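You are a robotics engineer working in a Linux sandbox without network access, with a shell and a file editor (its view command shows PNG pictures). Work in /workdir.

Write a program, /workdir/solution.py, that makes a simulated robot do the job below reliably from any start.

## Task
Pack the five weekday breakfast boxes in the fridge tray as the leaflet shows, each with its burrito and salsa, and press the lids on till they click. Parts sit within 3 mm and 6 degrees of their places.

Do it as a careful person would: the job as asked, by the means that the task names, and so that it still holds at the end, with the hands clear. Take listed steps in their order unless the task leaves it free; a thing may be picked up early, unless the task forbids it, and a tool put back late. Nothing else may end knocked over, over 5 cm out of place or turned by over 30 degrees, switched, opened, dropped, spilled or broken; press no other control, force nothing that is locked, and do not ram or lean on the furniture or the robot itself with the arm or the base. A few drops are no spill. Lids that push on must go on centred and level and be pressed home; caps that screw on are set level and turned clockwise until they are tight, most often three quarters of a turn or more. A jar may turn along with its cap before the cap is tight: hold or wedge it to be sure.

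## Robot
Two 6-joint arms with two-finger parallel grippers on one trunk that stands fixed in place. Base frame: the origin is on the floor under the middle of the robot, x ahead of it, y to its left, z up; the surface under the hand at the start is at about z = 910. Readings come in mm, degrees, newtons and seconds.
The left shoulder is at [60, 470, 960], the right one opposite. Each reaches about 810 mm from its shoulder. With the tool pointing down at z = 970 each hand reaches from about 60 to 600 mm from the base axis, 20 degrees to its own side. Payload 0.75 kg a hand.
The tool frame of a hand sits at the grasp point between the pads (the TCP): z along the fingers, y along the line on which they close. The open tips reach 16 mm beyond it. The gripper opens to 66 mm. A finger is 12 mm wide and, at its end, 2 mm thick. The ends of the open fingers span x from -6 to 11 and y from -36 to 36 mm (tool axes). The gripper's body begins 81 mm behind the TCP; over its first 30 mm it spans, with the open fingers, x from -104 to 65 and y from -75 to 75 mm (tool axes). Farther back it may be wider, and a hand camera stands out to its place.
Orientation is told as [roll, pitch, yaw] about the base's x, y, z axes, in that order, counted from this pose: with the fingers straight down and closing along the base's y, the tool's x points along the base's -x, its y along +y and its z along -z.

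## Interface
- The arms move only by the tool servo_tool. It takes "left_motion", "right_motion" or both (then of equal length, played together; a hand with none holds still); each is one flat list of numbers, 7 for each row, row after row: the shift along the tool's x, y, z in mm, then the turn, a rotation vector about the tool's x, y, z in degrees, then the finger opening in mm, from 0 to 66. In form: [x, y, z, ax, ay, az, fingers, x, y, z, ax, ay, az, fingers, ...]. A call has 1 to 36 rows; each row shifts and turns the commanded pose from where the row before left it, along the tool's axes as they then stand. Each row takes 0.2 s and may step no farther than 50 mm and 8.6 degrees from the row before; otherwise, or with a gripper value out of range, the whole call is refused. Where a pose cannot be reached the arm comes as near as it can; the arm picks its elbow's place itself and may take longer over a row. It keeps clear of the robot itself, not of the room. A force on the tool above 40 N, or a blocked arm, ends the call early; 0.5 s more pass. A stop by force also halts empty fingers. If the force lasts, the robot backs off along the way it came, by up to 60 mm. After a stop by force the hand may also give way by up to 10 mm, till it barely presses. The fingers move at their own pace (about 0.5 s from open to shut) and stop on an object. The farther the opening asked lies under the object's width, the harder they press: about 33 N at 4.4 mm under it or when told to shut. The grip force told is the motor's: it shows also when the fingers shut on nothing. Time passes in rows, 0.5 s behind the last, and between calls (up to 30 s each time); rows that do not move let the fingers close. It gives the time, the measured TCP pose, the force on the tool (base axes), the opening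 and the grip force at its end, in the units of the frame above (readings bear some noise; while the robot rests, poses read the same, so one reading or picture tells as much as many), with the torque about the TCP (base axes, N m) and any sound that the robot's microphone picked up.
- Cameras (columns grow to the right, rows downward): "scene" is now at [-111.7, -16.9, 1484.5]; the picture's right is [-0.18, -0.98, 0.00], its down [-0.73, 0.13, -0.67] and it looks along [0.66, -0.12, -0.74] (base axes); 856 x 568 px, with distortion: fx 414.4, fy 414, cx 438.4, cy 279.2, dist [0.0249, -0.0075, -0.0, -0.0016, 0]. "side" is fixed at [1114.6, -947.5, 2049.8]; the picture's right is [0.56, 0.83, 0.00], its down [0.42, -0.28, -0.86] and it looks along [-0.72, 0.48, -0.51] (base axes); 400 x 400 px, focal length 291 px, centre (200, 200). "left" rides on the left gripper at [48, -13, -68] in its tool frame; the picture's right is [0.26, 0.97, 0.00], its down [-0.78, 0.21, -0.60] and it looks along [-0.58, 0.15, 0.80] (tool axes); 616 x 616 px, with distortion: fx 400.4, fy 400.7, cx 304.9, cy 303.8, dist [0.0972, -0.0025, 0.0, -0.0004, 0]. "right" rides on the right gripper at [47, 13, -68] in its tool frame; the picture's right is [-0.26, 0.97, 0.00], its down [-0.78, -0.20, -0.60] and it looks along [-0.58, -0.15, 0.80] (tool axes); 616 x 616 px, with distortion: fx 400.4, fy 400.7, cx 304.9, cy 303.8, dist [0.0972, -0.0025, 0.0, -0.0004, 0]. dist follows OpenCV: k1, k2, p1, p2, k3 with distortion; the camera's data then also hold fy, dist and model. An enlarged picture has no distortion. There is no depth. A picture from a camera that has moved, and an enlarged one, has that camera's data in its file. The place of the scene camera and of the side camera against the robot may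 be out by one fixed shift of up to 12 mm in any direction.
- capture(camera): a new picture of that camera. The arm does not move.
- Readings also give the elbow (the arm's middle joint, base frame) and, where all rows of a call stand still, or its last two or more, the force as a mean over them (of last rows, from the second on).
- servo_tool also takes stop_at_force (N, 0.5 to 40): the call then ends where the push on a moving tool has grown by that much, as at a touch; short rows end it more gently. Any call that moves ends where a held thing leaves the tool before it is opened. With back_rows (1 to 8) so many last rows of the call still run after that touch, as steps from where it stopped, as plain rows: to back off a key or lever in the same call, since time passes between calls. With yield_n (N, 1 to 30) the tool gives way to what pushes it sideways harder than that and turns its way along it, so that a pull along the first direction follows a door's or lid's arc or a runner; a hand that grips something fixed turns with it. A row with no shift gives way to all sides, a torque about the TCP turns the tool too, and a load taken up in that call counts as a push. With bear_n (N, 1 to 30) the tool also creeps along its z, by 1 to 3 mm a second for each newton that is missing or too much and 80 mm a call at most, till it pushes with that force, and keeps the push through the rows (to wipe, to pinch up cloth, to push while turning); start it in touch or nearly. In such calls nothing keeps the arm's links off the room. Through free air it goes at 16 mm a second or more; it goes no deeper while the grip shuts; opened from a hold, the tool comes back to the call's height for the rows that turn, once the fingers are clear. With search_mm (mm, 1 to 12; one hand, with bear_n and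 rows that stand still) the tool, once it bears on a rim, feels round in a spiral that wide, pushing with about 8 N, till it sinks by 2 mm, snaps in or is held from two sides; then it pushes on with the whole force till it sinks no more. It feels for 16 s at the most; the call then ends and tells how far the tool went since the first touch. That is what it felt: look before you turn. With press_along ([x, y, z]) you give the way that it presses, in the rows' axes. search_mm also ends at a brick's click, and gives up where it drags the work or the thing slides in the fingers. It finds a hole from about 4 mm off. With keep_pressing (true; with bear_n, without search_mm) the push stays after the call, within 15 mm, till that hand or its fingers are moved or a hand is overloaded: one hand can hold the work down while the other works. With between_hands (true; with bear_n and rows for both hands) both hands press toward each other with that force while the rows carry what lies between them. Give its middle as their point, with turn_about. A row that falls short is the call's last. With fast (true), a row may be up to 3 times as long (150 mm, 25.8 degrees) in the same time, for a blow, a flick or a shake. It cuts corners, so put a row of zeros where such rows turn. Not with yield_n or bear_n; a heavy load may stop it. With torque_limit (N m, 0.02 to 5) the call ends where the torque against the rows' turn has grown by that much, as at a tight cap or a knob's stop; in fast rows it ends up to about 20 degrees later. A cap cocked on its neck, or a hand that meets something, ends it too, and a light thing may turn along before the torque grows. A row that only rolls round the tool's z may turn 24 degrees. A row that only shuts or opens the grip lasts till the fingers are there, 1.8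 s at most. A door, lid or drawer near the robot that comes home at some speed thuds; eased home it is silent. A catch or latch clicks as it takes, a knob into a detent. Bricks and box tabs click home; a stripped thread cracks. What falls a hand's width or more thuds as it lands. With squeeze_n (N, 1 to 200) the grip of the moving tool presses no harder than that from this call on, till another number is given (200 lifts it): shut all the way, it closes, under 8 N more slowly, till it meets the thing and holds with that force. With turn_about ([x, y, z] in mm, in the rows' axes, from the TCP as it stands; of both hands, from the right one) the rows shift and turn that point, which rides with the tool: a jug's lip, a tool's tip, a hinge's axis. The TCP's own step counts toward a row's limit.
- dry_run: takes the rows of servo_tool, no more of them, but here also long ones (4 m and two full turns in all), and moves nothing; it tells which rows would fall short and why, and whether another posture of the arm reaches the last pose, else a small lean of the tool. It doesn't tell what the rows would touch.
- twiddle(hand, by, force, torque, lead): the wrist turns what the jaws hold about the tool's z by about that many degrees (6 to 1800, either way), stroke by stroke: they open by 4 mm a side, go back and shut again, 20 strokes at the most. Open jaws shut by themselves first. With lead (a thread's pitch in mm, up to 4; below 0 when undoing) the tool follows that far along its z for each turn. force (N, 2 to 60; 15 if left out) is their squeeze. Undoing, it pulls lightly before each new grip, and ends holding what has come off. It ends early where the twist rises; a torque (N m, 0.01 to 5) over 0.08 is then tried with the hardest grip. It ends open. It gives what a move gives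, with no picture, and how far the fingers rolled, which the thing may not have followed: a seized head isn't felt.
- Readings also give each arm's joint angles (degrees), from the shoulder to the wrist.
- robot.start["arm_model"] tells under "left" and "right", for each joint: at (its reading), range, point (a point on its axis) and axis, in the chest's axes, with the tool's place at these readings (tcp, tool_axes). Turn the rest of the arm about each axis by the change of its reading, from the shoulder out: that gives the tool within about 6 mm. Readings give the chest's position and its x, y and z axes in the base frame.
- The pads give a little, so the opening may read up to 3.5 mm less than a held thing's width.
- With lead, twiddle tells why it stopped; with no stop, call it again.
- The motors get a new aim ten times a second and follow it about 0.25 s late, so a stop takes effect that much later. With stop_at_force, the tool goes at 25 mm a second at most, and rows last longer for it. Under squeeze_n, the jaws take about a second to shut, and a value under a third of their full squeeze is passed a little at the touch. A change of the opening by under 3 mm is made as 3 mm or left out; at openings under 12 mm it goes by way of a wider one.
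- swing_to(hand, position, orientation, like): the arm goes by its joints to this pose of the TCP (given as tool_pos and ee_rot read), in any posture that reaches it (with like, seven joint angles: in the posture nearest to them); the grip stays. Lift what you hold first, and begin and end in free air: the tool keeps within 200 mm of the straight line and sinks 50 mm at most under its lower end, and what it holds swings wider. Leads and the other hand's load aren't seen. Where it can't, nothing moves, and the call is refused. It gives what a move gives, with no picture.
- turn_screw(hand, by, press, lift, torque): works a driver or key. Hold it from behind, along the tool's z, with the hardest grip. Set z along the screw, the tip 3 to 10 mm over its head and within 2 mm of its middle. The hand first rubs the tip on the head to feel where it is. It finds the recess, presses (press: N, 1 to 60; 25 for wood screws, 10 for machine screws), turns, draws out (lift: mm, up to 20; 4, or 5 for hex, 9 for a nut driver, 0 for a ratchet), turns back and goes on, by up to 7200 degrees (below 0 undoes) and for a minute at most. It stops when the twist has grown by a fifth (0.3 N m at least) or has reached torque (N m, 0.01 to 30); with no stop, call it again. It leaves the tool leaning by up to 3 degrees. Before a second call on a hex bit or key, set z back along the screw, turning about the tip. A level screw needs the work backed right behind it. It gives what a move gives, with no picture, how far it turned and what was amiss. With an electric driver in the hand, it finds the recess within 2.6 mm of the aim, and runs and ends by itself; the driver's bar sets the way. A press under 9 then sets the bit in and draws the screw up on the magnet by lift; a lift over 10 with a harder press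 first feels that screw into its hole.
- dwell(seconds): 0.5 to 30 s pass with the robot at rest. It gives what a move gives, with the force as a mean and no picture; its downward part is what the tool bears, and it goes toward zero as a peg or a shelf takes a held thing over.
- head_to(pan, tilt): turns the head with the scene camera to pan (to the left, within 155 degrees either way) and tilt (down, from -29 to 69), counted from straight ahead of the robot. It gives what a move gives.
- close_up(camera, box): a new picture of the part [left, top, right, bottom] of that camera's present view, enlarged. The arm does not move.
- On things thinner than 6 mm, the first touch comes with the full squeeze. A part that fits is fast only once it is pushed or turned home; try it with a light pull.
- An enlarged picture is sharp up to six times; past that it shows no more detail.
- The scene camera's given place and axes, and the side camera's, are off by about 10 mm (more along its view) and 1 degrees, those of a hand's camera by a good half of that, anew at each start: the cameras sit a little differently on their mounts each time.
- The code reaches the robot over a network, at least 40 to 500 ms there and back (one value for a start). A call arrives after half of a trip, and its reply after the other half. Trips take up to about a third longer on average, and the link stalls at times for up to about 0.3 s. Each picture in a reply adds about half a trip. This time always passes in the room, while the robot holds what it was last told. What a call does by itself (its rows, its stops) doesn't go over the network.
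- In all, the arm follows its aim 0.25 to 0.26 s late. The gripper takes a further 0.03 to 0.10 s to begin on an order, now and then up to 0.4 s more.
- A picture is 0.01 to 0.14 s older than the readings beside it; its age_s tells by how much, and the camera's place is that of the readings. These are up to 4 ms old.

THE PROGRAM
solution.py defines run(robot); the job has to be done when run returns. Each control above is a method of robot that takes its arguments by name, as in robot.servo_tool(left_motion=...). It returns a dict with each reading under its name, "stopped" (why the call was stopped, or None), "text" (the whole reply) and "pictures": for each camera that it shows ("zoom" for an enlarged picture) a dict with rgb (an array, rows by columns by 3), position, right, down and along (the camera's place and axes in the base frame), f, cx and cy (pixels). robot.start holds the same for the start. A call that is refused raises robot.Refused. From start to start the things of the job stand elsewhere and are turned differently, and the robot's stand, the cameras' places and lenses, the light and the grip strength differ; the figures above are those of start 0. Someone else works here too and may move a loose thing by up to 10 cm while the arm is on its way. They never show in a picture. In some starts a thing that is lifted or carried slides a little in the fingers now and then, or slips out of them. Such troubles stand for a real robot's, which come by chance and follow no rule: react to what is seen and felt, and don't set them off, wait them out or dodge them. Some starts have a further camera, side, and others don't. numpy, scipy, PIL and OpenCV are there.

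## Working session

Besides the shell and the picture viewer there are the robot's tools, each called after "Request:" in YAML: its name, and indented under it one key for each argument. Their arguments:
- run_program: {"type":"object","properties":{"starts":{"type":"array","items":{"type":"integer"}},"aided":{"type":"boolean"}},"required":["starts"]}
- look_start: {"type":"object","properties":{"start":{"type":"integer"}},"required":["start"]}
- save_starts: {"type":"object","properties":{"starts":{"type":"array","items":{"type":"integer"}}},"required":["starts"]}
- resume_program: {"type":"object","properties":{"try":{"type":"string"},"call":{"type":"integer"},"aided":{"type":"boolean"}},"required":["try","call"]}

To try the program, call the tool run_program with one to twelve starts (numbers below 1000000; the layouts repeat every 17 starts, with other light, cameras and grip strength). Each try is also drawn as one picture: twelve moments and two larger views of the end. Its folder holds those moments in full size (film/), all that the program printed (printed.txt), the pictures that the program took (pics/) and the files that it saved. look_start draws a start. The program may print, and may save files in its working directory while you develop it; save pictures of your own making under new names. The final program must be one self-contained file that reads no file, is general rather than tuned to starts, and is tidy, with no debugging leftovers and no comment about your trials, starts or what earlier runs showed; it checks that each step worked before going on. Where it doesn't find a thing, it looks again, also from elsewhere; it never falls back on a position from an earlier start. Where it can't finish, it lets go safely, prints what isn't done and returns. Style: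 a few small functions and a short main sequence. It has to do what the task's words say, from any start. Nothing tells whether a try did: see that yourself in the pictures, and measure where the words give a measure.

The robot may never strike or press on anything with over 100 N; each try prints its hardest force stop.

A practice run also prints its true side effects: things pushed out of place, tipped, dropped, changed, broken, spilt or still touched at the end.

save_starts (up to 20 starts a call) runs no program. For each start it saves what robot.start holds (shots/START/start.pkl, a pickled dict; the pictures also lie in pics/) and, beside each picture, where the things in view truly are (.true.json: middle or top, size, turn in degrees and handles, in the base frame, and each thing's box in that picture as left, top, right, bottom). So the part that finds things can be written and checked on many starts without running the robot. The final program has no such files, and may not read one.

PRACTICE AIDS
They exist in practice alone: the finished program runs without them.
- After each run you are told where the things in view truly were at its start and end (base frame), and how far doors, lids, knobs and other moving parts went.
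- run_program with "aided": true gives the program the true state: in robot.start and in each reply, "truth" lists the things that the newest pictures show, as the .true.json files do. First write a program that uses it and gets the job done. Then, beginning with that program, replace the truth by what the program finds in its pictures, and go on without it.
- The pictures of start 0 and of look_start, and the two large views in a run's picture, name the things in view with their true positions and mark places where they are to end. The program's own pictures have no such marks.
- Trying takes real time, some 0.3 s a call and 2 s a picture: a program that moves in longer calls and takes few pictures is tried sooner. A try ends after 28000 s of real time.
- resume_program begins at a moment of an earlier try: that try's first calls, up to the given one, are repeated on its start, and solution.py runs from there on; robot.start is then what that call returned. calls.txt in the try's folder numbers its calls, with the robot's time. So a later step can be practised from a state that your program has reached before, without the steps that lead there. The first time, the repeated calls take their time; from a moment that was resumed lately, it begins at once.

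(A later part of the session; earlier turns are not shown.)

View /workdir/v/m0.png

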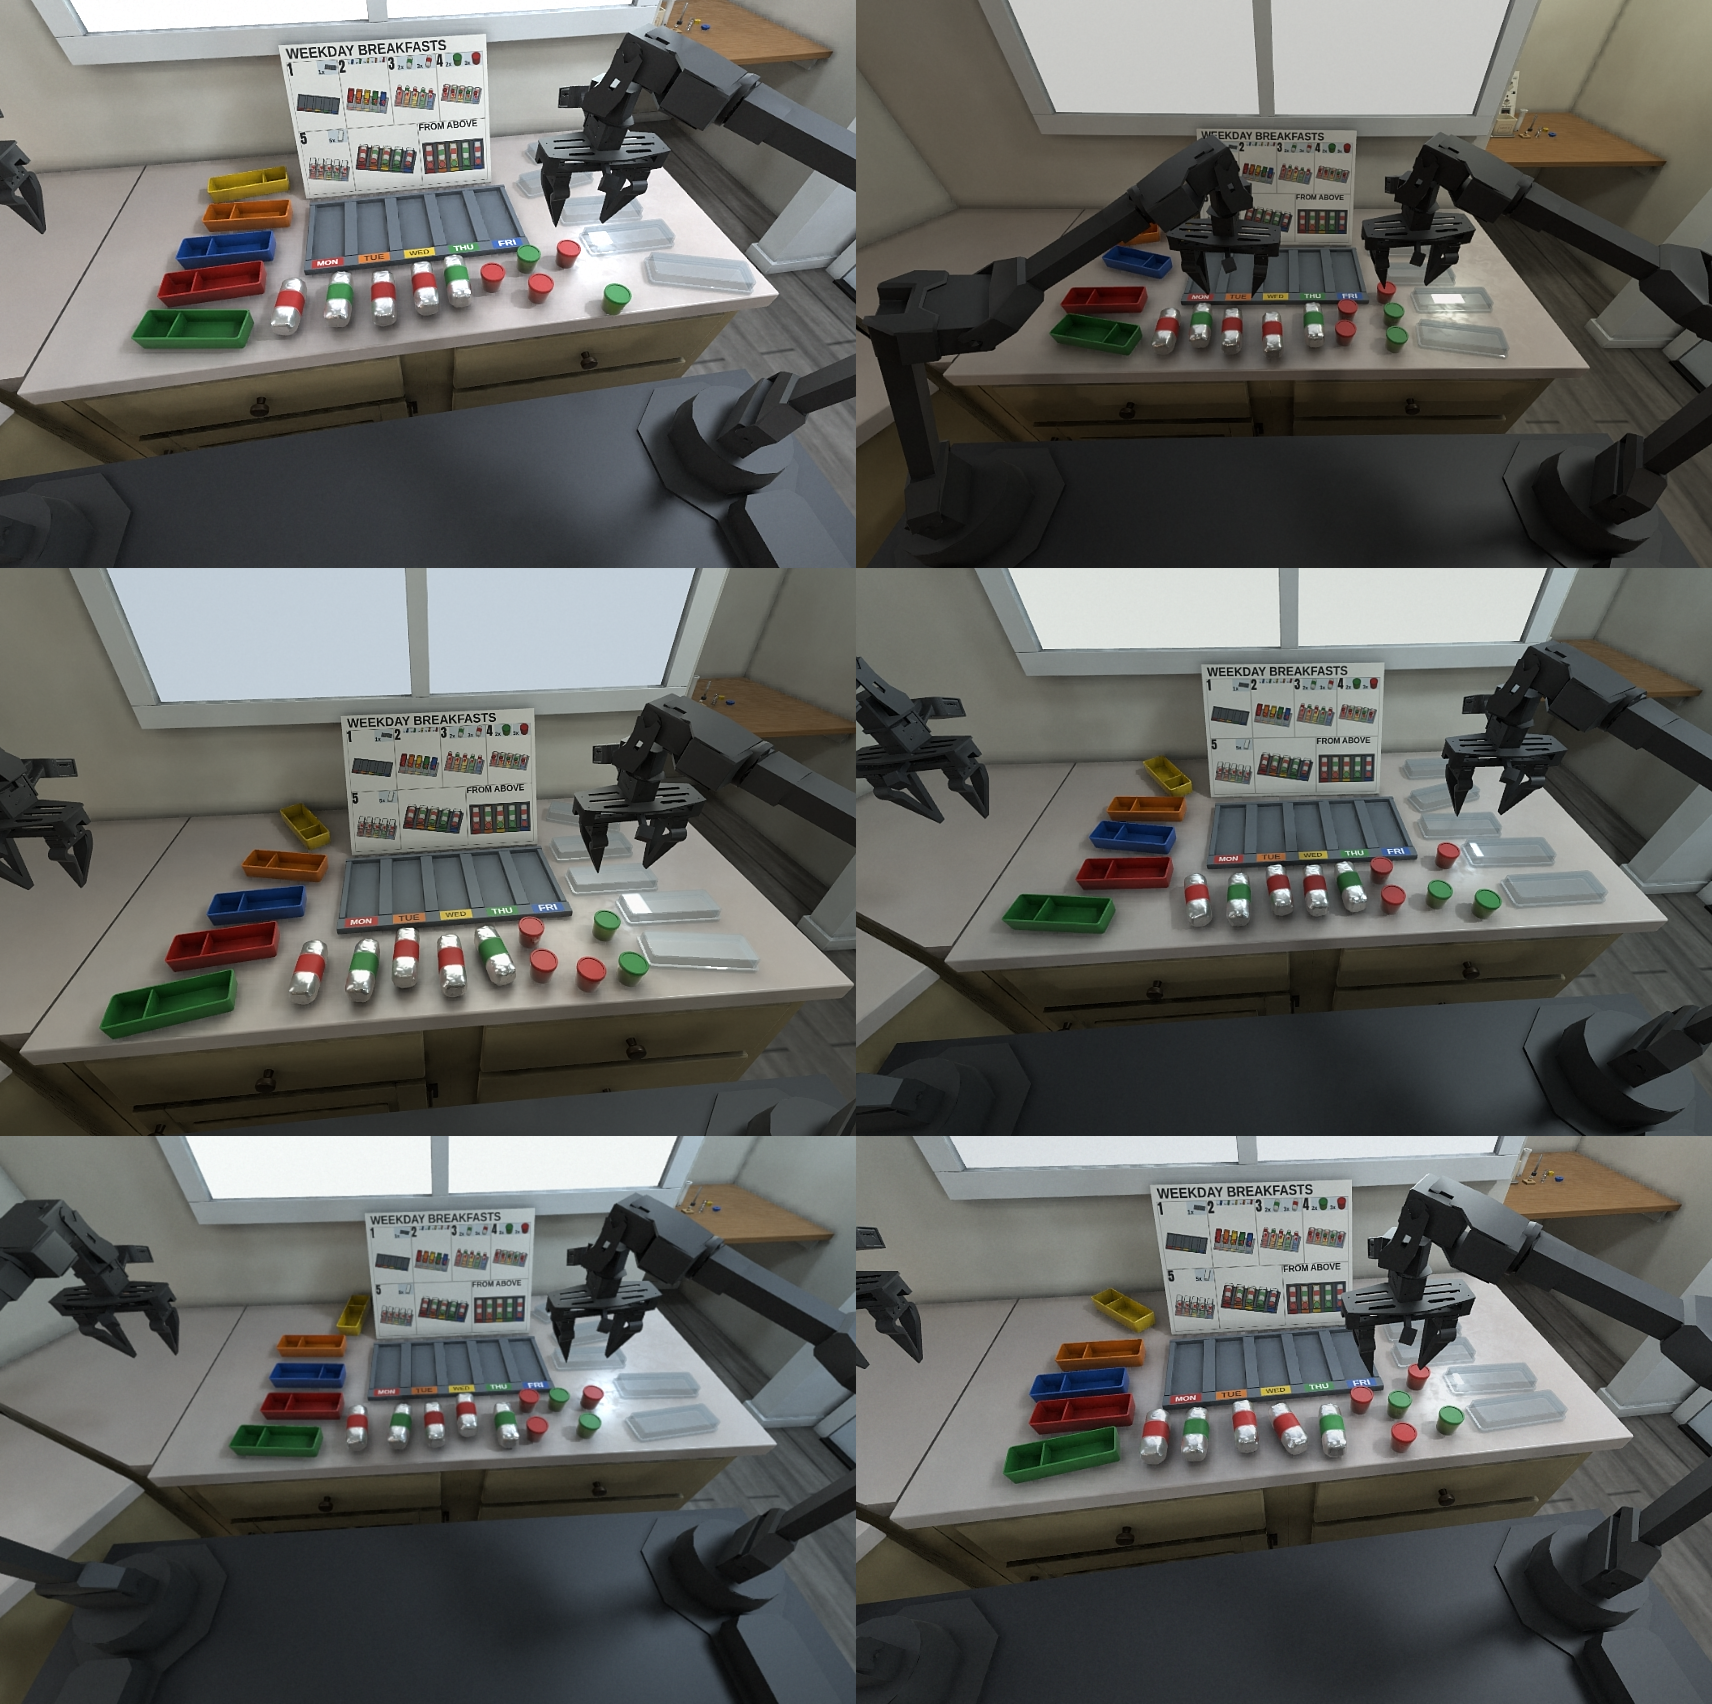

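View /workdir/v/m6.png

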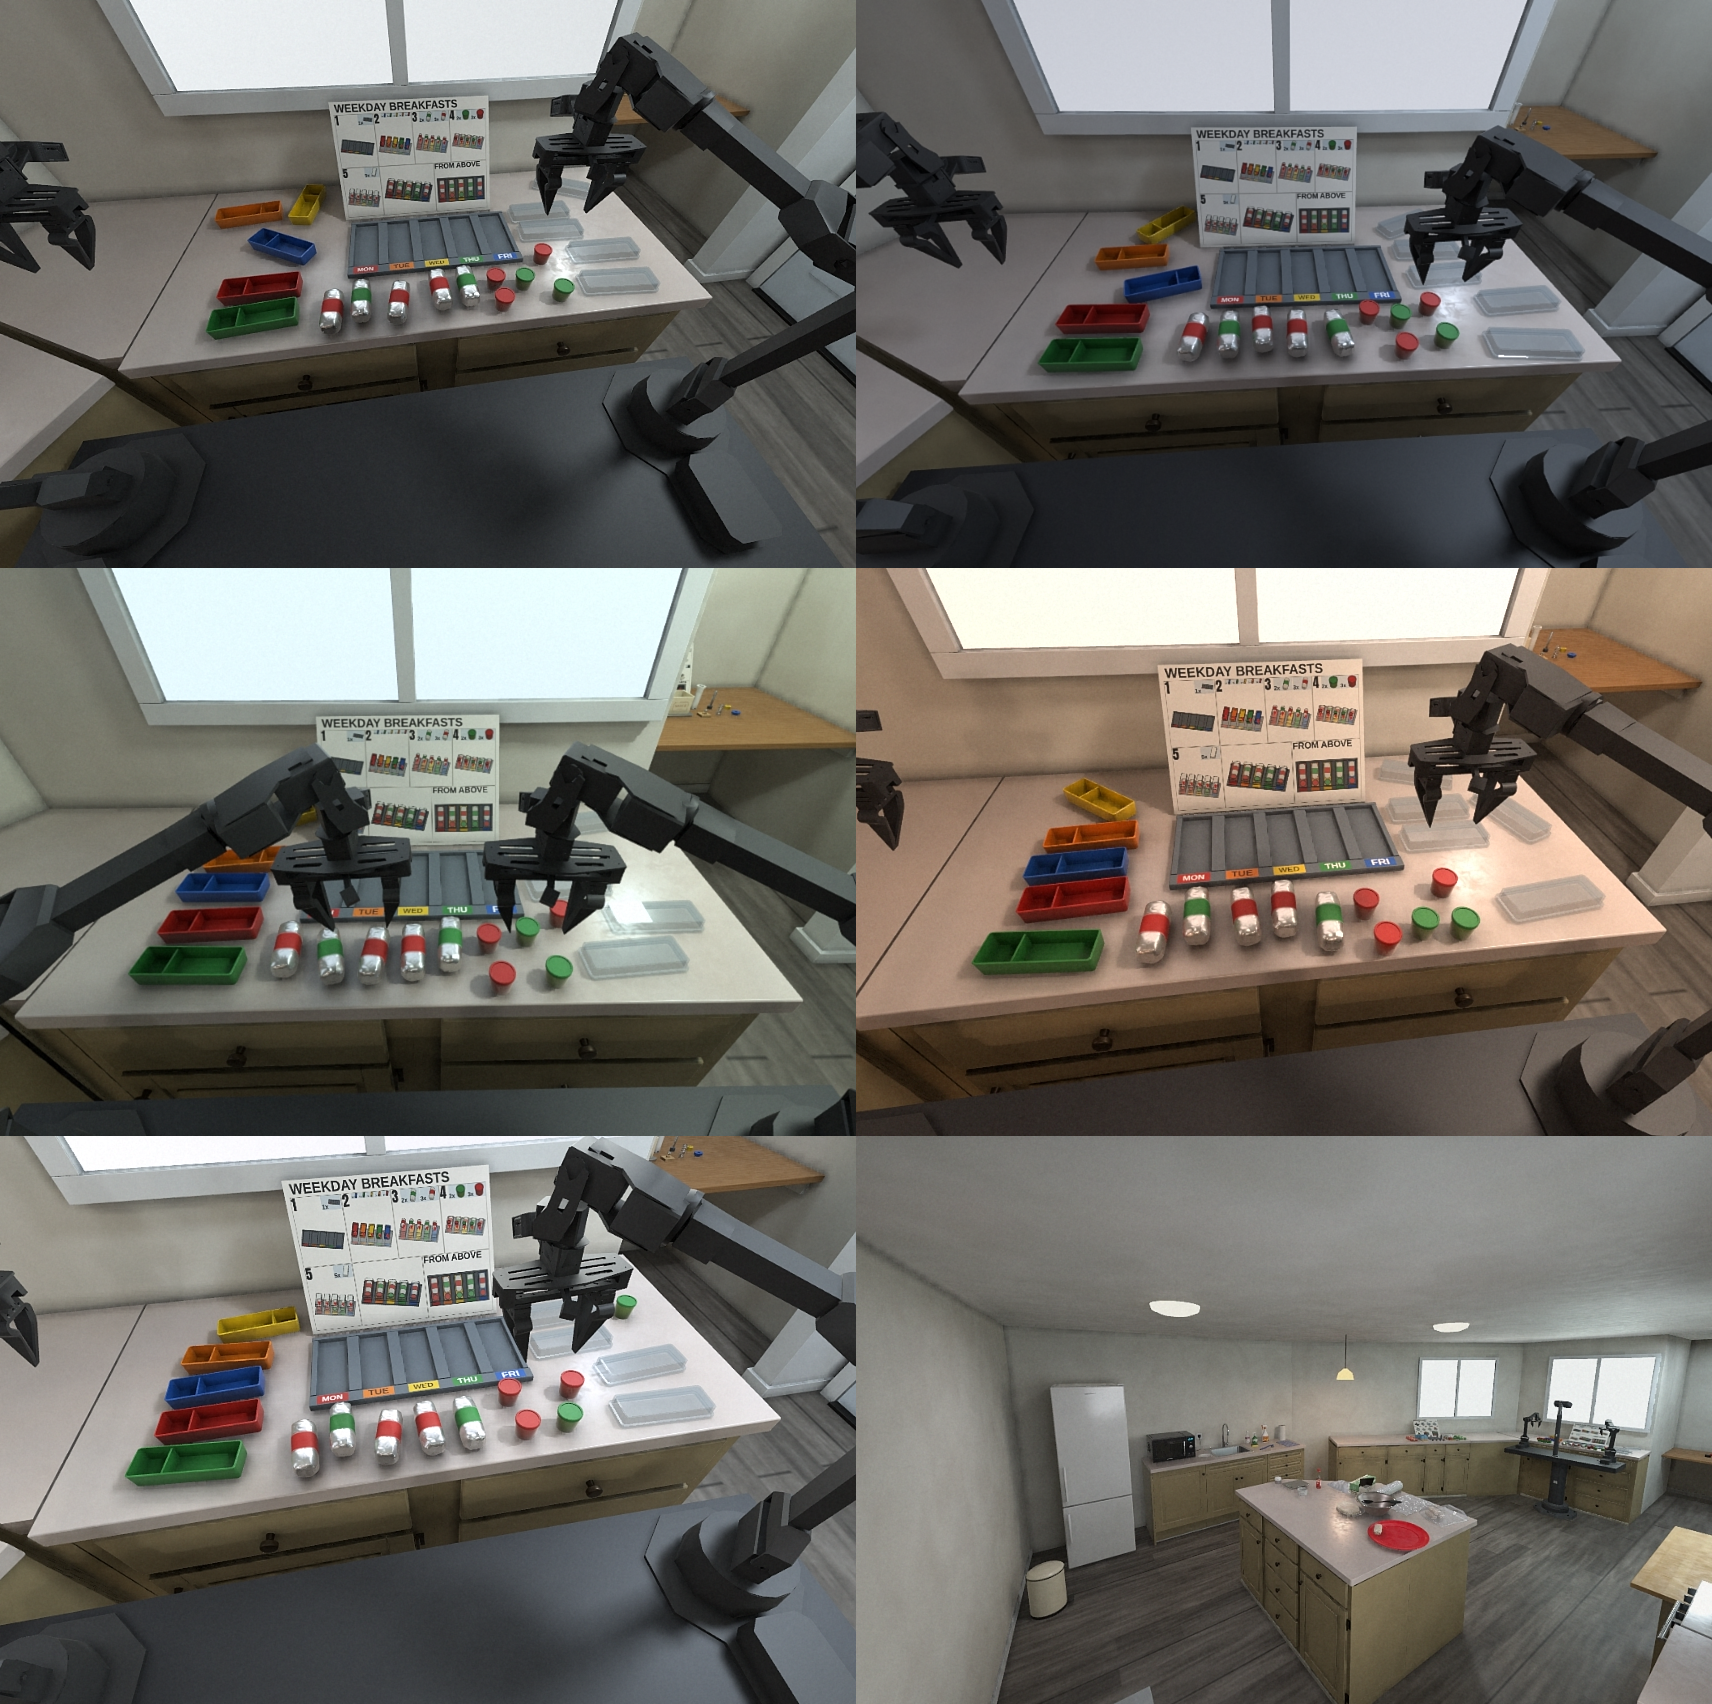

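View /workdir/v/m12.png

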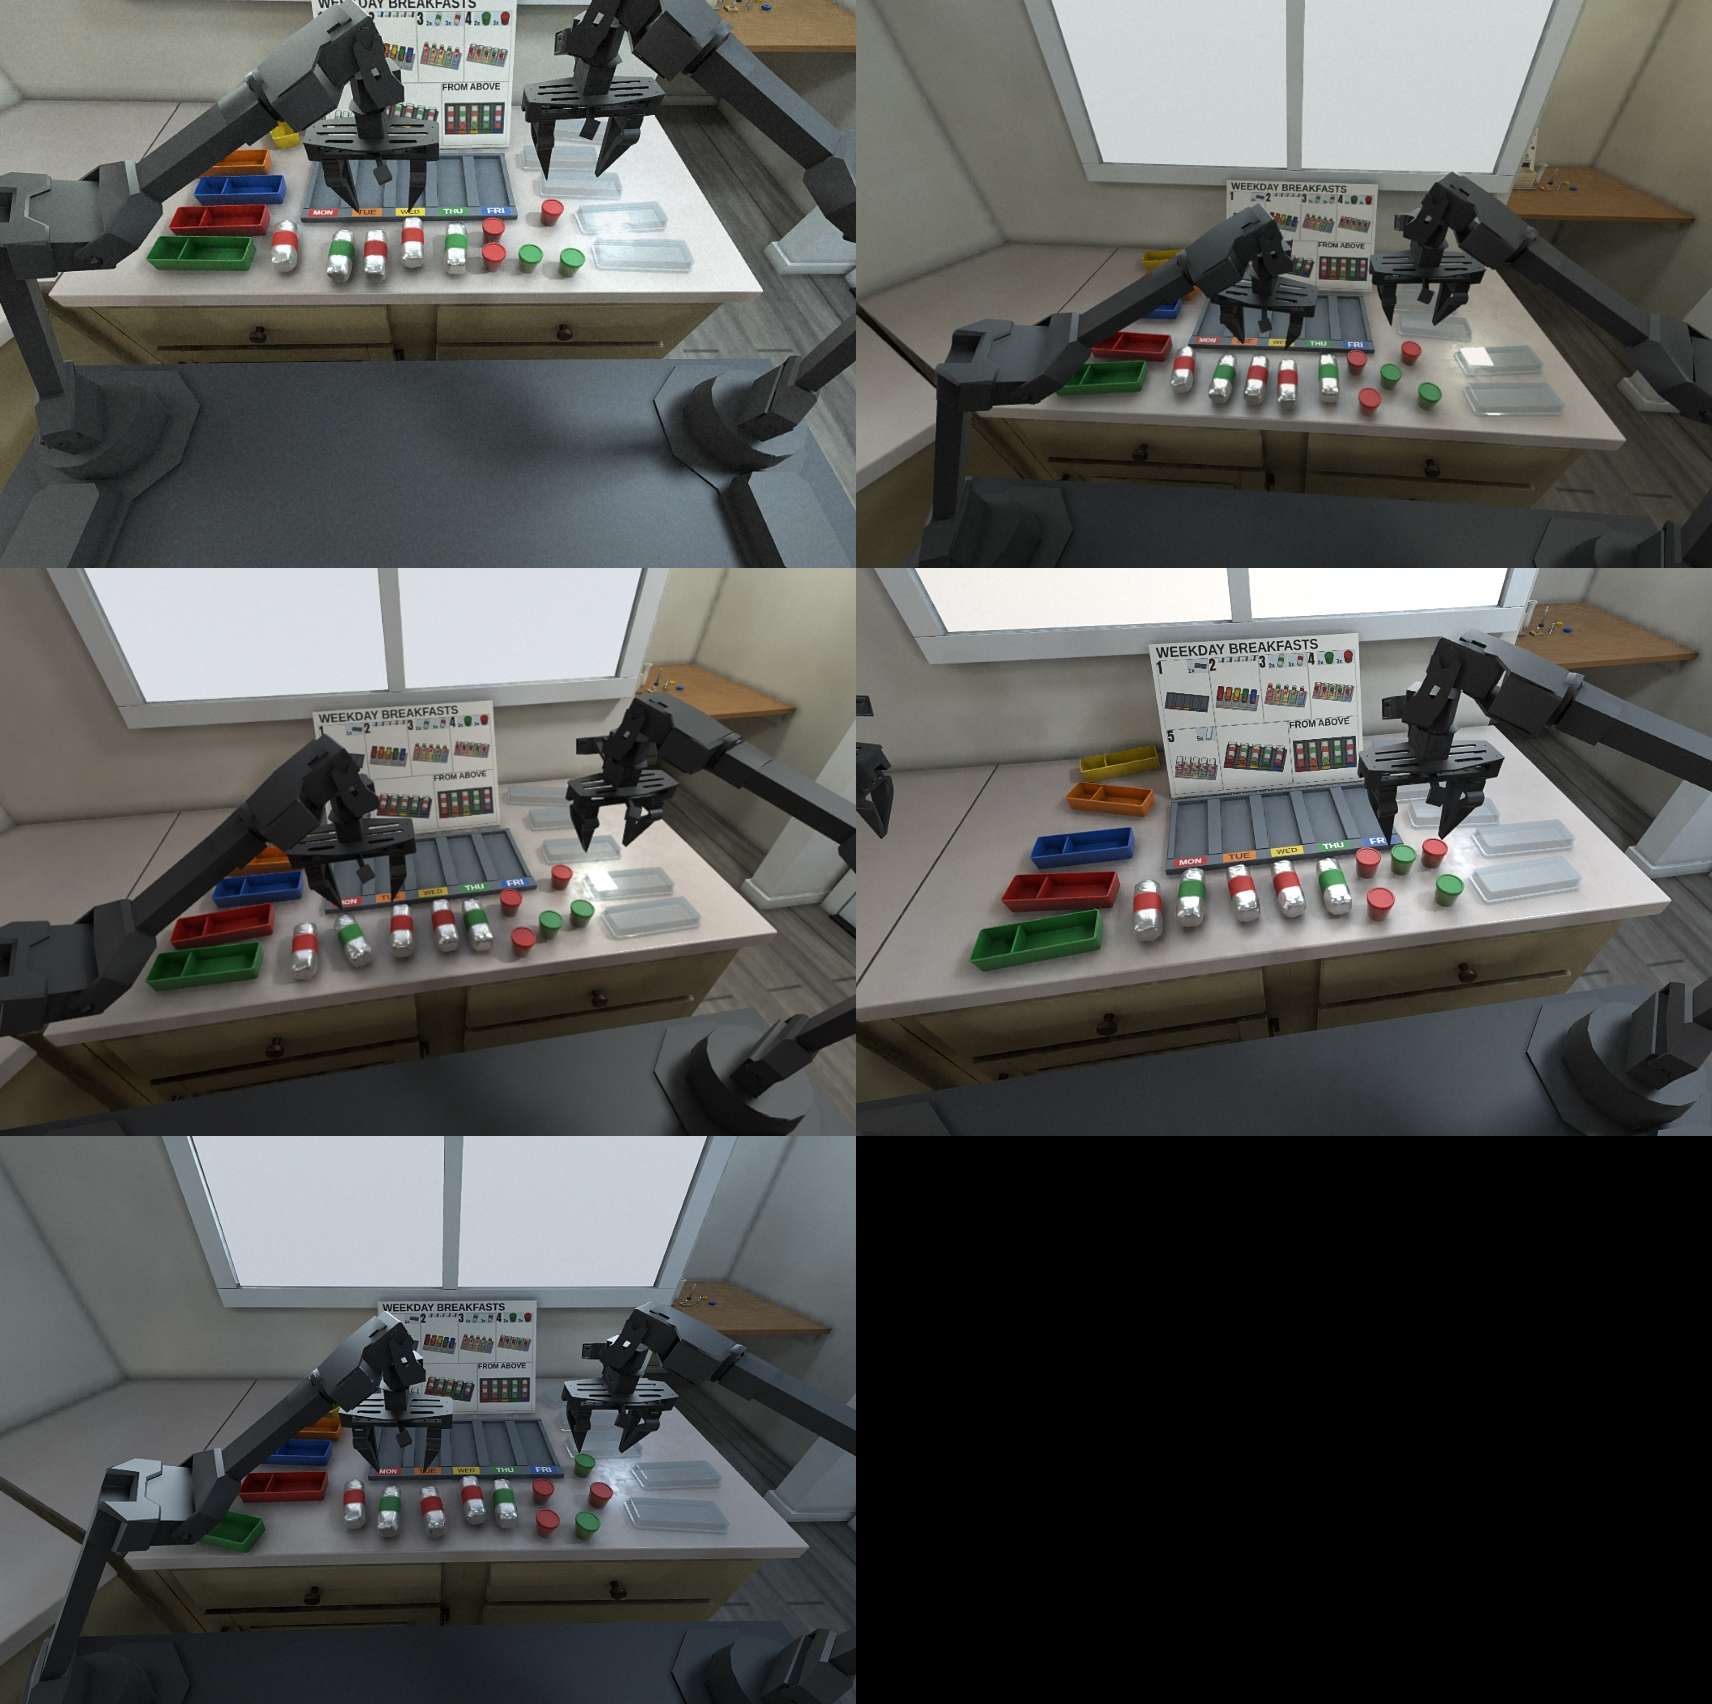

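```bash
cd /workdir; python3 -c "
import pickle, json, glob, numpy as np
np.set_printoptions(precision=2,suppress=True,linewidth=200)
for i in range(17):
    s=pickle.load(open(f'shots/{i}/start.pkl','rb'))
    p=s['pictures']['scene']
    print(i,list(s['pictures']),p['position'],p['along'],p['f'],s.get('head pan, tilt'),s['left_tool_pos'],s['right_tool_pos'],s['chest position'], s['pictures']['left']['f'],s['pictures']['left']['rgb'].shape)
s=pickle.load(open(f'shots/11/start.pkl','rb')); print(s['text'])
print({a:(b if a!='rgb' else b.shape) for a,b in s['pictures']['scene'].items()})
for i in range(17):
    T={}
    for f in glob.glob(f'shots/{i}/pics/*.true.json'):
        for t in json.load(open(f))['things']:
            T[(t['name'],tuple(t['centre']))]=t
    print(i)
    for n in sorted(set(k[0] for k in T)):
        print('   ',n,[ (int(t['centre'][0]),int(t['centre'][1]),int(t['yaw'])) for k,t in sorted(T.items()) if k[0]==n], [t['size']+t['foot_top_z'] for k,t in T.items() if k[0]==n][0] if i==0 or n not in ('fridge tray','breakfast box','salsa cup','red-taped burrito','green-taped burrito') else '')
"
```

```text
0 ['scene', 'right', 'left', 'side'] [-111.7  -16.9 1484.5] [ 0.66 -0.12 -0.74] 414.4 [-10.1, 48.1] [396.6, 470.9, 1116.6] [302.9, -288.4, 1122.6] [-0.1, -0.1, 960.0] 400.4 (616, 616, 3)
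1 ['scene', 'right', 'left', 'side'] [-102.5   -3.7 1496.6] [ 0.75 -0.03 -0.66] 344.4 [-2.0, 41.3] [277.3, 81.4, 1121.2] [296.4, -191.8, 1122.3] [-0.0, -0.1, 960.0] 400.4 (616, 616, 3)
2 ['scene', 'right', 'left', 'side'] [ -99.1   -6.2 1503.3] [ 0.79 -0.05 -0.61] 420.8 [-3.3, 37.6] [396.9, 469.8, 1116.5] [352.6, -302.9, 1122.2] [-0.0, -0.1, 959.9] 400.4 (616, 616, 3)
3 ['scene', 'right', 'left'] [-105.1   -4.4 1492.2] [ 0.72 -0.03 -0.69] 375.2 [-2.4, 43.7] [396.8, 470.8, 1117.1] [355.2, -311.3, 1122.4] [0.0, -0.1, 960.0] 400.4 (616, 616, 3)
4 ['scene', 'right', 'left', 'side'] [-110.    -7.  1485.2] [ 0.67 -0.05 -0.74] 345.5 [-4.1, 47.7] [396.8, 470.4, 1116.6] [328.3, -258.4, 1122.1] [-0.1, -0.1, 959.9] 400.4 (616, 616, 3)
5 ['scene', 'right', 'left', 'side'] [-109.7  -14.6 1486.7] [ 0.68 -0.1  -0.73] 399.1 [-8.5, 46.8] [396.9, 470.6, 1115.6] [287.3, -205.3, 1121.9] [0.0, -0.0, 959.9] 400.4 (616, 616, 3)
6 ['scene', 'right', 'left'] [-109.5  -15.3 1487.2] [ 0.68 -0.11 -0.73] 327.5 [-8.9, 46.5] [300.4, 469.8, 1156.7] [305.6, -286.4, 1178.0] [0.2, -0.1, 960.1] 400.4 (616, 616, 3)
7 ['scene', 'right', 'left', 'side'] [-102.6   -7.5 1496.7] [ 0.75 -0.05 -0.66] 347.2 [-4.1, 41.2] [396.5, 470.4, 1115.9] [306.2, -285.2, 1122.9] [0.0, -0.1, 960.0] 400.4 (616, 616, 3)
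8 ['scene', 'right', 'left'] [ -99.6   -2.3 1502.3] [ 0.79 -0.02 -0.62] 404.2 [-1.3, 38.2] [272.1, 98.3, 1121.4] [257.2, -132.4, 1121.8] [0.2, -0.1, 960.2] 400.4 (616, 616, 3)
9 ['scene', 'right', 'left'] [-104.1  -13.7 1495.3] [ 0.74 -0.1  -0.67] 442.7 [-7.6, 42.0] [396.8, 469.6, 1116.4] [353.9, -305.8, 1122.1] [0.1, 0.0, 959.9] 400.4 (616, 616, 3)
10 ['scene', 'right', 'left'] [-112.2  -15.3 1483.4] [ 0.65 -0.1  -0.75] 410.7 [-9.2, 48.8] [397.2, 469.7, 1137.2] [282.5, -213.1, 1142.9] [0.0, 0.0, 960.0] 400.4 (616, 616, 3)
11 ['scene', 'right', 'left'] [-5489.6 -1650.   2019.2] [ 0.56  0.82 -0.14] 324.5 None [396.8, 470.2, 1117.9] [323.8, -349.8, 1122.5] [-0.1, -0.1, 960.0] 400.4 (616, 616, 3)
12 ['scene', 'right', 'left', 'side'] [-116.6   -1.7 1476.5] [ 0.6  -0.01 -0.8 ] 392.9 [-1.1, 53.0] [281.5, 66.9, 1120.7] [304.4, -180.5, 1150.7] [-0.0, 0.0, 960.0] 400.4 (616, 616, 3)
13 ['scene', 'right', 'left'] [ -97.     6.2 1508. ] [ 0.82  0.05 -0.58] 340.5 [3.2, 35.1] [280.1, 70.5, 1120.6] [309.3, -170.3, 1156.4] [-0.1, 0.1, 959.8] 400.4 (616, 616, 3)
14 ['scene', 'right', 'left'] [-100.2  -16.1 1503.5] [ 0.78 -0.12 -0.61] 404.9 [-8.6, 37.5] [284.3, 51.2, 1120.6] [334.9, -333.4, 1122.7] [-0.0, 0.1, 960.2] 400.4 (616, 616, 3)
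15 ['scene', 'right', 'left'] [-106.   -14.9 1492.5] [ 0.72 -0.11 -0.69] 434.6 [-8.4, 43.5] [396.8, 469.2, 1117.3] [279.8, -216.8, 1122.3] [-0.1, -0.0, 959.8] 400.4 (616, 616, 3)
16 ['scene', 'right', 'left'] [ -98.8   -3.2 1503.7] [ 0.79 -0.02 -0.61] 358.8 [-1.7, 37.4] [285.2, 47.6, 1120.4] [322.0, -267.4, 1123.0] [-0.1, -0.1, 960.0] 400.4 (616, 616, 3)
t: 0.0
left_tool_pos: [396.8, 470.2, 1117.9]
left_ee_rot: [-0.1, 0.9, -0.1]
left_ft_force: [-0.2, -0.2, -0.3]
left_moment: [0.0, -0.02, 0.04]
left_opening: 66.1
left_grip_force: 0.1
left_joint angles: [-0.1, -2.8, 0.0, 82.2, 0.1, 101.5, -0.2]
left_elbow: [104.9, 469.8, 1263.1]
right_tool_pos: [323.8, -349.8, 1122.5]
right_ee_rot: [-0.5, 0.6, 0.0]
right_ft_force: [0.0, -0.1, 0.3]
right_moment: [0.01, 0.0, 0.0]
right_opening: 66.1
right_grip_force: 0.1
right_joint angles: [24.6, -11.6, 0.0, 90.8, -0.2, 101.6, 24.5]
right_elbow: [58.0, -470.8, 1266.0]
chest position: [-0.1, -0.1, 960.0]
chest axes: [[1.0, -0.0002, 0.0], [0.0002, 1.0, 0.0], [0.0, 0.0, 1.0]]
{'position': array([-5489.6, -1650. ,  2019.2]), 'right': array([ 0.83, -0.56,  0.  ]), 'down': array([-0.08, -0.11, -0.99]), 'along': array([ 0.56,  0.82, -0.14]), 'f': 324.5, 'cx': 438.4, 'cy': 279.2, 'fy': 324.2, 'dist': array([ 0.02, -0.01, -0.  , -0.  ,  0.  ]), 'model': 'radial', 'age_s': 0.116, 'rgb': (568, 856, 3)}
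0
    breakfast box [(337, 303, 171), (434, 292, -178), (520, 285, 179), (620, 261, 177), (734, 276, 9)] [58.0, 166.0, 32.0, 910.0, 942.0]
    fridge tray [(546, -74, -90)] [430.0, 207.0, 15.0, 910.0, 925.0]
    green-taped burrito [(362, 75, -95), (371, -130, -91)] [42.0, 42.0, 102.0, 910.0, 952.0]
    red-taped burrito [(352, 0, -92), (359, 158, -98), (364, -71, -89)] [42.0, 42.0, 102.0, 910.0, 952.0]
    salsa cup [(286, -386, 150), (329, -268, 153), (367, -193, -77), (402, -268, -170), (403, -345, 102)] [43.0, 43.0, 40.0, 910.0, 950.0]
1
    breakfast box [(350, 386, -13), (448, 406, -179), (586, 380, -19), (705, 444, 14), (774, 304, -88)] 
    fridge tray [(547, 26, -90)] 
    green-taped burrito [(368, -56, -90), (370, 180, -85)] 
    red-taped burrito [(342, 30, -86), (353, 113, -86), (355, 247, -87)] 
    salsa cup [(324, -219, -65), (342, -119, -96), (391, -229, -98), (403, -131, -95), (461, -228, -165)] 
2
    breakfast box [(317, 350, -169), (421, 309, -174), (516, 279, -177), (632, 254, 167), (784, 241, -58)] 
    fridge tray [(548, -85, -89)] 
    green-taped burrito [(349, 74, -97), (359, -137, -79)] 
    red-taped burrito [(346, -66, -90), (354, 160, -95), (367, 6, -95)] 
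    salsa cup [(306, -277, -168), (310, -346, -92), (328, -209, -80), (399, -208, -88), (402, -342, -81)] 
3
    breakfast box [(340, 380, 173), (430, 292, 178), (534, 302, 169), (632, 294, 176), (767, 273, -55)] 
    fridge tray [(546, -74, -90)] 
    green-taped burrito [(350, 72, -88), (366, -133, -83)] 
    red-taped burrito [(354, 147, -78), (362, -67, -88), (367, -1, -82)] 
    salsa cup [(308, -366, 26), (328, -203, -169), (335, -290, -112), (400, -199, -85), (432, -341, -94)] 
4
    breakfast box [(329, 309, 174), (423, 277, 176), (524, 285, -5), (641, 298, 176), (783, 203, 82)] 
    fridge tray [(546, -74, -90)] 
    green-taped burrito [(339, -153, -90), (349, 64, -98)] 
    red-taped burrito [(349, -6, -87), (352, 153, -88), (372, -75, -90)] 
    salsa cup [(321, -211, -90), (323, -319, -121), (401, -279, -157), (402, -214, -90), (403, -354, -78)] 
5
    breakfast box [(346, 304, -171), (437, 292, -180), (513, 313, -179), (606, 292, 179), (773, 273, 134)] 
    fridge tray [(544, -57, -90)] 
    green-taped burrito [(338, -146, -93), (360, 91, -93)] 
    red-taped burrito [(352, -68, -72), (364, 160, -92), (367, 6, -87)] 
    salsa cup [(303, -263, -173), (331, -359, -146), (381, -281, -83), (402, -214, -90), (451, -342, -127)] 
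6
    breakfast box [(345, 308, -176), (429, 313, -179), (571, 293, 149), (725, 406, 7), (757, 251, 79)] 
    fridge tray [(546, -88, -91)] 
    green-taped burrito [(358, 92, -90), (368, -144, -89)] 
    red-taped burrito [(337, 153, -92), (342, 12, -100), (366, -81, -86)] 
    salsa cup [(314, -215, 179), (322, -351, -94), (367, -277, -90), (376, -212, -87), (443, -348, -93)] 
7
    breakfast box [(329, 329, 178), (420, 339, 178), (520, 240, 16), (627, 337, -176), (773, 282, -129)] 
    fridge tray [(550, -88, -91)] 
    green-taped burrito [(353, -141, -81), (362, 79, -89)] 
    red-taped burrito [(358, -58, -92), (360, 148, -98), (372, 12, -86)] 
    salsa cup [(311, -267, 107), (332, -355, -99), (387, -277, -65), (402, -214, -90), (420, -352, -178)] 
8
    breakfast box [(345, 404, 178), (435, 405, -178), (536, 424, 179), (622, 407, 6), (790, 382, 29)] 
    fridge tray [(551, 37, -90)] 
    green-taped burrito [(358, 174, -75), (378, -32, -94)] 
    red-taped burrito [(356, 99, -95), (362, 32, -88), (374, 252, -85)] 
    salsa cup [(303, -113, 179), (313, -206, -99), (385, -101, -95), (399, -172, -106), (442, -243, -65)] 
9
    breakfast box [(336, 303, 175), (438, 277, -178), (518, 291, -178), (599, 282, -177), (728, 295, 140)] 
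    fridge tray [(558, -86, -90)] 
    green-taped burrito [(340, -136, -95), (376, 75, -89)] 
    red-taped burrito [(352, 141, -94), (365, -2, -85), (375, -66, -92)] 
    salsa cup [(291, -217, -54), (306, -349, 166), (313, -285, -92), (365, -202, -90), (397, -351, 173)] 
10
    breakfast box [(350, 327, 175), (436, 308, -179), (524, 314, -176), (611, 305, 176), (714, 256, 8)] 
    fridge tray [(546, -74, -90)] 
    green-taped burrito [(348, -137, -88), (374, 81, -89)] 
    red-taped burrito [(343, 3, -101), (345, 143, -86), (349, -67, -86)] 
    salsa cup [(322, -234, 8), (325, -310, 100), (402, -345, -58), (404, -225, -93), (616, -558, -119)] 
11
    box lid [(331, -496, 4), (458, -508, 0), (541, -460, 180), (627, -410, 2), (763, -529, 44)] [65.0, 173.0, 28.0, 910.0, 938.0]
    breakfast box [(315, 307, 5), (423, 358, -9), (518, 291, -178), (603, 274, 176), (755, 344, -55)] 
    fridge tray [(546, -74, -90)] 
    salsa cup [(317, -266, -99), (319, -342, -64), (323, -199, -72), (402, -215, -83), (422, -351, 148)] 
12
    breakfast box [(348, 405, 179), (428, 398, -177), (518, 384, -178), (604, 435, -177), (761, 362, 114)] 
    fridge tray [(546, 40, -89)] 
    green-taped burrito [(340, 159, -91), (355, -48, -93)] 
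    red-taped burrito [(339, 98, -88), (364, 265, -82), (371, 32, -89)] 
    salsa cup [(319, -251, -80), (328, -179, -170), (332, -114, -90), (395, -119, -89), (447, -240, -110)] 
13
    breakfast box [(335, 415, -173), (425, 392, 178), (560, 414, -179), (655, 391, 166), (795, 429, 13)] 
    fridge tray [(546, 58, -89)] 
    green-taped burrito [(345, 166, -92), (359, -50, -89)] 
    red-taped burrito [(340, 34, -87), (346, 97, -92), (364, 255, -80)] 
    salsa cup [(304, -126, 62), (324, -244, 69), (367, -178, -90), (400, -111, -86), (435, -234, 45)] 
14
    breakfast box [(345, 325, 179), (429, 318, -175), (522, 273, 180), (614, 278, 177), (762, 264, -70)] 
    fridge tray [(546, -74, -90)] 
    green-taped burrito [(357, -141, -88), (358, 85, -68)] 
    red-taped burrito [(350, 167, -87), (365, -3, -95), (366, -81, -89)] 
    salsa cup [(303, -211, -82), (332, -272, -89), (350, -339, -85), (397, -216, -98), (451, -340, 71)] 
15
    breakfast box [(333, 303, -176), (427, 293, 174), (531, 279, -179), (675, 255, 161), (812, 255, -167)] 
    fridge tray [(556, -82, -90)] 
    green-taped burrito [(368, -145, -87), (380, 85, -93)] 
    red-taped burrito [(364, 152, -85), (374, -71, -84), (376, 3, -82)] 
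    salsa cup [(316, -209, -99), (328, -326, 57), (407, -277, -2), (409, -214, -101), (414, -336, -91)] 
16
    breakfast box [(320, 402, 165), (416, 307, -179), (523, 322, 176), (608, 312, 177), (743, 245, -121)] 
    fridge tray [(546, -74, -90)] 
    green-taped burrito [(348, 85, -90), (362, -141, -91)] 
    red-taped burrito [(345, 2, -80), (367, 157, -81), (372, -78, -85)] 
    salsa cup [(304, -283, -105), (310, -211, 25), (377, -337, 24), (387, -223, -109), (462, -335, -169)] 
```

Request:
save_starts:
  starts: [17,18,19,20,21,22,23,24,25,26,27,28,29,30,31,32,33,45,62,79]

```text
shots/17: start.pkl, pics/000_scene.true.json, pics/000_right.true.json, pics/000_left.true.json, pics/000_side.true.json
shots/18: start.pkl, pics/000_scene.true.json, pics/000_right.true.json, pics/000_left.true.json, pics/000_side.true.json
shots/19: start.pkl, pics/000_scene.true.json, pics/000_right.true.json, pics/000_left.true.json, pics/000_side.true.json
shots/20: start.pkl, pics/000_scene.true.json, pics/000_right.true.json, pics/000_left.true.json
shots/21: start.pkl, pics/000_scene.true.json, pics/000_right.true.json, pics/000_left.true.json
shots/22: start.pkl, pics/000_scene.true.json, pics/000_right.true.json, pics/000_left.true.json
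shots/23: start.pkl, pics/000_scene.true.json, pics/000_right.true.json, pics/000_left.true.json, pics/000_side.true.json
shots/24: start.pkl, pics/000_scene.true.json, pics/000_right.true.json, pics/000_left.true.json, pics/000_side.true.json
shots/25: start.pkl, pics/000_scene.true.json, pics/000_right.true.json, pics/000_left.true.json
shots/26: start.pkl, pics/000_scene.true.json, pics/000_right.true.json, pics/000_left.true.json
shots/27: start.pkl, pics/000_scene.true.json, pics/000_right.true.json, pics/000_left.true.json
shots/28: start.pkl, pics/000_scene.true.json, pics/000_right.true.json, pics/000_left.true.json
shots/29: start.pkl, pics/000_scene.true.json, pics/000_right.true.json, pics/000_left.true.json
shots/30: start.pkl, pics/000_scene.true.json, pics/000_right.true.json, pics/000_left.true.json
shots/31: start.pkl, pics/000_scene.true.json, pics/000_right.true.json, pics/000_left.true.json
shots/32: start.pkl, pics/000_scene.true.json, pics/000_right.true.json, pics/000_left.true.json, pics/000_side.true.json
shots/33: start.pkl, pics/000_scene.true.json, pics/000_right.true.json, pics/000_left.true.json
shots/45: start.pkl, pics/000_scene.true.json, pics/000_right.true.json, pics/000_left.true.json, pics/000_side.true.json
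shots/62: start.pkl, pics/000_scene.true.json, pics/000_right.true.json, pics/000_left.true.json
shots/79: start.pkl, pics/000_scene.true.json, pics/000_right.true.json, pics/000_left.true.json, pics/000_side.true.json
```

```bash
cd /workdir; python3 -c "
import pickle, json, glob, numpy as np, os
np.set_printoptions(precision=2,suppress=True,linewidth=200)
for i in sorted(int(x) for x in os.listdir('shots')):
    if i<17: continue
    s=pickle.load(open(f'shots/{i}/start.pkl','rb'))
    p=s['pictures']['scene']
    print(i,list(s['pictures']),p['position'],p['along'],p['f'],s.get('head pan, tilt'),s['left_tool_pos'],s['right_tool_pos'], s['pictures']['left']['f'],s['pictures']['left']['rgb'].shape)
    T={}
    for f in glob.glob(f'shots/{i}/pics/*.true.json'):
        for t in json.load(open(f))['things']:
            T[(t['name'],tuple(t['centre']))]=t
    for n in sorted(set(k[0] for k in T)):
        if n in('box lid','fridge tray') or (i in (17,28) and n=='breakfast box'): print('   ',n,[ (int(t['centre'][0]),int(t['centre'][1]),int(t['yaw'])) for k,t in sorted(T.items()) if k[0]==n])
"
```

```text
17 ['scene', 'right', 'left', 'side'] [  533.5 -1688.6  2251.2] [-0.35  0.76 -0.55] 389.9 None [396.6, 470.7, 1116.4] [317.5, -272.3, 1122.7] 400.4 (616, 616, 3)
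    breakfast box [(337, 303, 171), (434, 292, -178), (520, 285, 179), (620, 261, 177), (734, 276, 9)]
    fridge tray [(546, -74, -90)]
18 ['scene', 'right', 'left', 'side'] [ -97.8   10.4 1506.9] [ 0.81  0.08 -0.58] 324.5 [5.4, 35.7] [280.0, 71.5, 1121.4] [262.6, -120.5, 1121.5] 400.4 (616, 616, 3)
    fridge tray [(547, 26, -90)]
19 ['scene', 'right', 'left', 'side'] [  572.1 -1689.5  2018.1] [-0.36  0.81 -0.47] 445.4 None [285.0, 47.1, 1120.4] [293.2, -298.7, 1183.9] 400.4 (616, 616, 3)
    fridge tray [(548, -85, -89)]
20 ['scene', 'right', 'left'] [-105.8   -8.5 1491.5] [ 0.72 -0.06 -0.7 ] 391.9 [-4.8, 44.1] [397.5, 470.6, 1136.9] [356.7, -351.7, 1142.3] 400.4 (616, 616, 3)
    fridge tray [(546, -74, -90)]
21 ['scene', 'right', 'left'] [-106.9  -18.7 1492. ] [ 0.71 -0.13 -0.69] 372.0 [-10.6, 43.8] [283.3, 56.4, 1121.0] [322.4, -265.8, 1122.4] 400.4 (616, 616, 3)
    fridge tray [(546, -74, -90)]
22 ['scene', 'right', 'left'] [-111.   -12.9 1484.7] [ 0.66 -0.09 -0.74] 445.6 [-7.7, 48.0] [396.8, 470.5, 1116.2] [351.3, -346.5, 1121.9] 400.4 (616, 616, 3)
    fridge tray [(544, -58, -90)]
23 ['scene', 'right', 'left', 'side'] [-111.9   -8.7 1482.8] [ 0.65 -0.06 -0.76] 355.8 [-5.2, 49.1] [396.5, 469.5, 1117.2] [377.9, -341.1, 1122.2] 400.4 (616, 616, 3)
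    fridge tray [(546, -88, -91)]
24 ['scene', 'right', 'left', 'side'] [-105.7   -7.5 1491.7] [ 0.72 -0.05 -0.69] 365.5 [-4.2, 44.0] [284.5, 48.4, 1120.5] [374.4, -366.3, 1122.5] 400.4 (616, 616, 3)
    fridge tray [(550, -88, -91)]
25 ['scene', 'right', 'left'] [-113.1    2.8 1480.7] [ 0.64  0.02 -0.77] 416.5 [1.7, 50.4] [283.0, 58.6, 1121.2] [304.1, -180.9, 1122.1] 400.4 (616, 616, 3)
    fridge tray [(551, 37, -90)]
26 ['scene', 'right', 'left'] [-102.5  -13.1 1498. ] [ 0.76 -0.09 -0.65] 338.3 [-7.1, 40.4] [300.6, 469.8, 1157.2] [273.4, -224.8, 1145.7] 400.4 (616, 616, 3)
    fridge tray [(558, -86, -90)]
27 ['scene', 'right', 'left'] [-116.1    0.3 1477.1] [ 0.61  0.   -0.8 ] 330.4 [0.2, 52.7] [301.0, 469.9, 1169.1] [299.6, -292.0, 1173.6] 400.4 (616, 616, 3)
    fridge tray [(546, -74, -90)]
28 ['scene', 'right', 'left'] [-106.   -19.1 1493.6] [ 0.72 -0.14 -0.68] 328.9 [-10.8, 42.9] [396.8, 470.4, 1116.7] [396.6, -408.2, 1121.9] 400.4 (616, 616, 3)
    breakfast box [(315, 307, 5), (423, 358, -9), (518, 291, -178), (603, 274, 176), (755, 344, -55)]
    fridge tray [(546, -74, -90)]
29 ['scene', 'right', 'left'] [-116.     5.9 1477.5] [ 0.61  0.04 -0.79] 336.4 [3.7, 52.4] [282.4, 64.0, 1120.9] [306.7, -175.0, 1121.6] 400.4 (616, 616, 3)
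    fridge tray [(546, 40, -89)]
30 ['scene', 'right', 'left'] [ -99.3    1.7 1502.8] [ 0.79  0.01 -0.61] 444.8 [0.9, 37.9] [283.5, 55.0, 1120.4] [304.7, -178.6, 1121.6] 400.4 (616, 616, 3)
    fridge tray [(546, 58, -89)]
31 ['scene', 'right', 'left'] [-105.9   -9.6 1491.6] [ 0.72 -0.07 -0.69] 446.9 [-5.4, 44.0] [285.4, 42.4, 1123.7] [319.8, -269.5, 1122.4] 400.4 (616, 616, 3)
    fridge tray [(546, -74, -90)]
32 ['scene', 'right', 'left', 'side'] [-110.9  -12.2 1484.7] [ 0.66 -0.08 -0.74] 397.8 [-7.3, 48.0] [396.8, 469.3, 1117.5] [311.9, -279.2, 1122.4] 400.4 (616, 616, 3)
    fridge tray [(556, -82, -90)]
33 ['scene', 'right', 'left'] [-111.8   -4.7 1482.5] [ 0.65 -0.03 -0.76] 436.8 [-2.8, 49.3] [286.1, 44.1, 1120.6] [319.0, -270.8, 1122.6] 400.4 (616, 616, 3)
    fridge tray [(546, -74, -90)]
45 ['scene', 'right', 'left', 'side'] [-100.4  -12.1 1502. ] [ 0.78 -0.09 -0.62] 393.2 [-6.5, 38.3] [396.7, 470.3, 1118.2] [322.8, -266.1, 1122.6] 400.4 (616, 616, 3)
    fridge tray [(546, -74, -90)]
62 ['scene', 'right', 'left'] [ -99.5  -15.7 1504.7] [ 0.79 -0.12 -0.6 ] 377.0 [-8.3, 36.9] [396.8, 470.2, 1117.5] [332.2, -364.6, 1122.4] 400.4 (616, 616, 3)
    fridge tray [(546, -74, -90)]
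79 ['scene', 'right', 'left', 'side'] [-101.8   -6.5 1498.3] [ 0.76 -0.05 -0.65] 346.8 [-3.5, 40.3] [300.6, 470.4, 1157.2] [273.8, -225.1, 1146.0] 400.4 (616, 616, 3)
    fridge tray [(546, -74, -90)]
```

```bash
cd /workdir; python3 -c "
import cv2, numpy as np
ims=[cv2.imread(f'shots/{i}/pics/000_scene.png') for i in (17,19)]
cv2.imwrite('v/a.png',np.hstack(ims))
"
```

```text
(no output)
```

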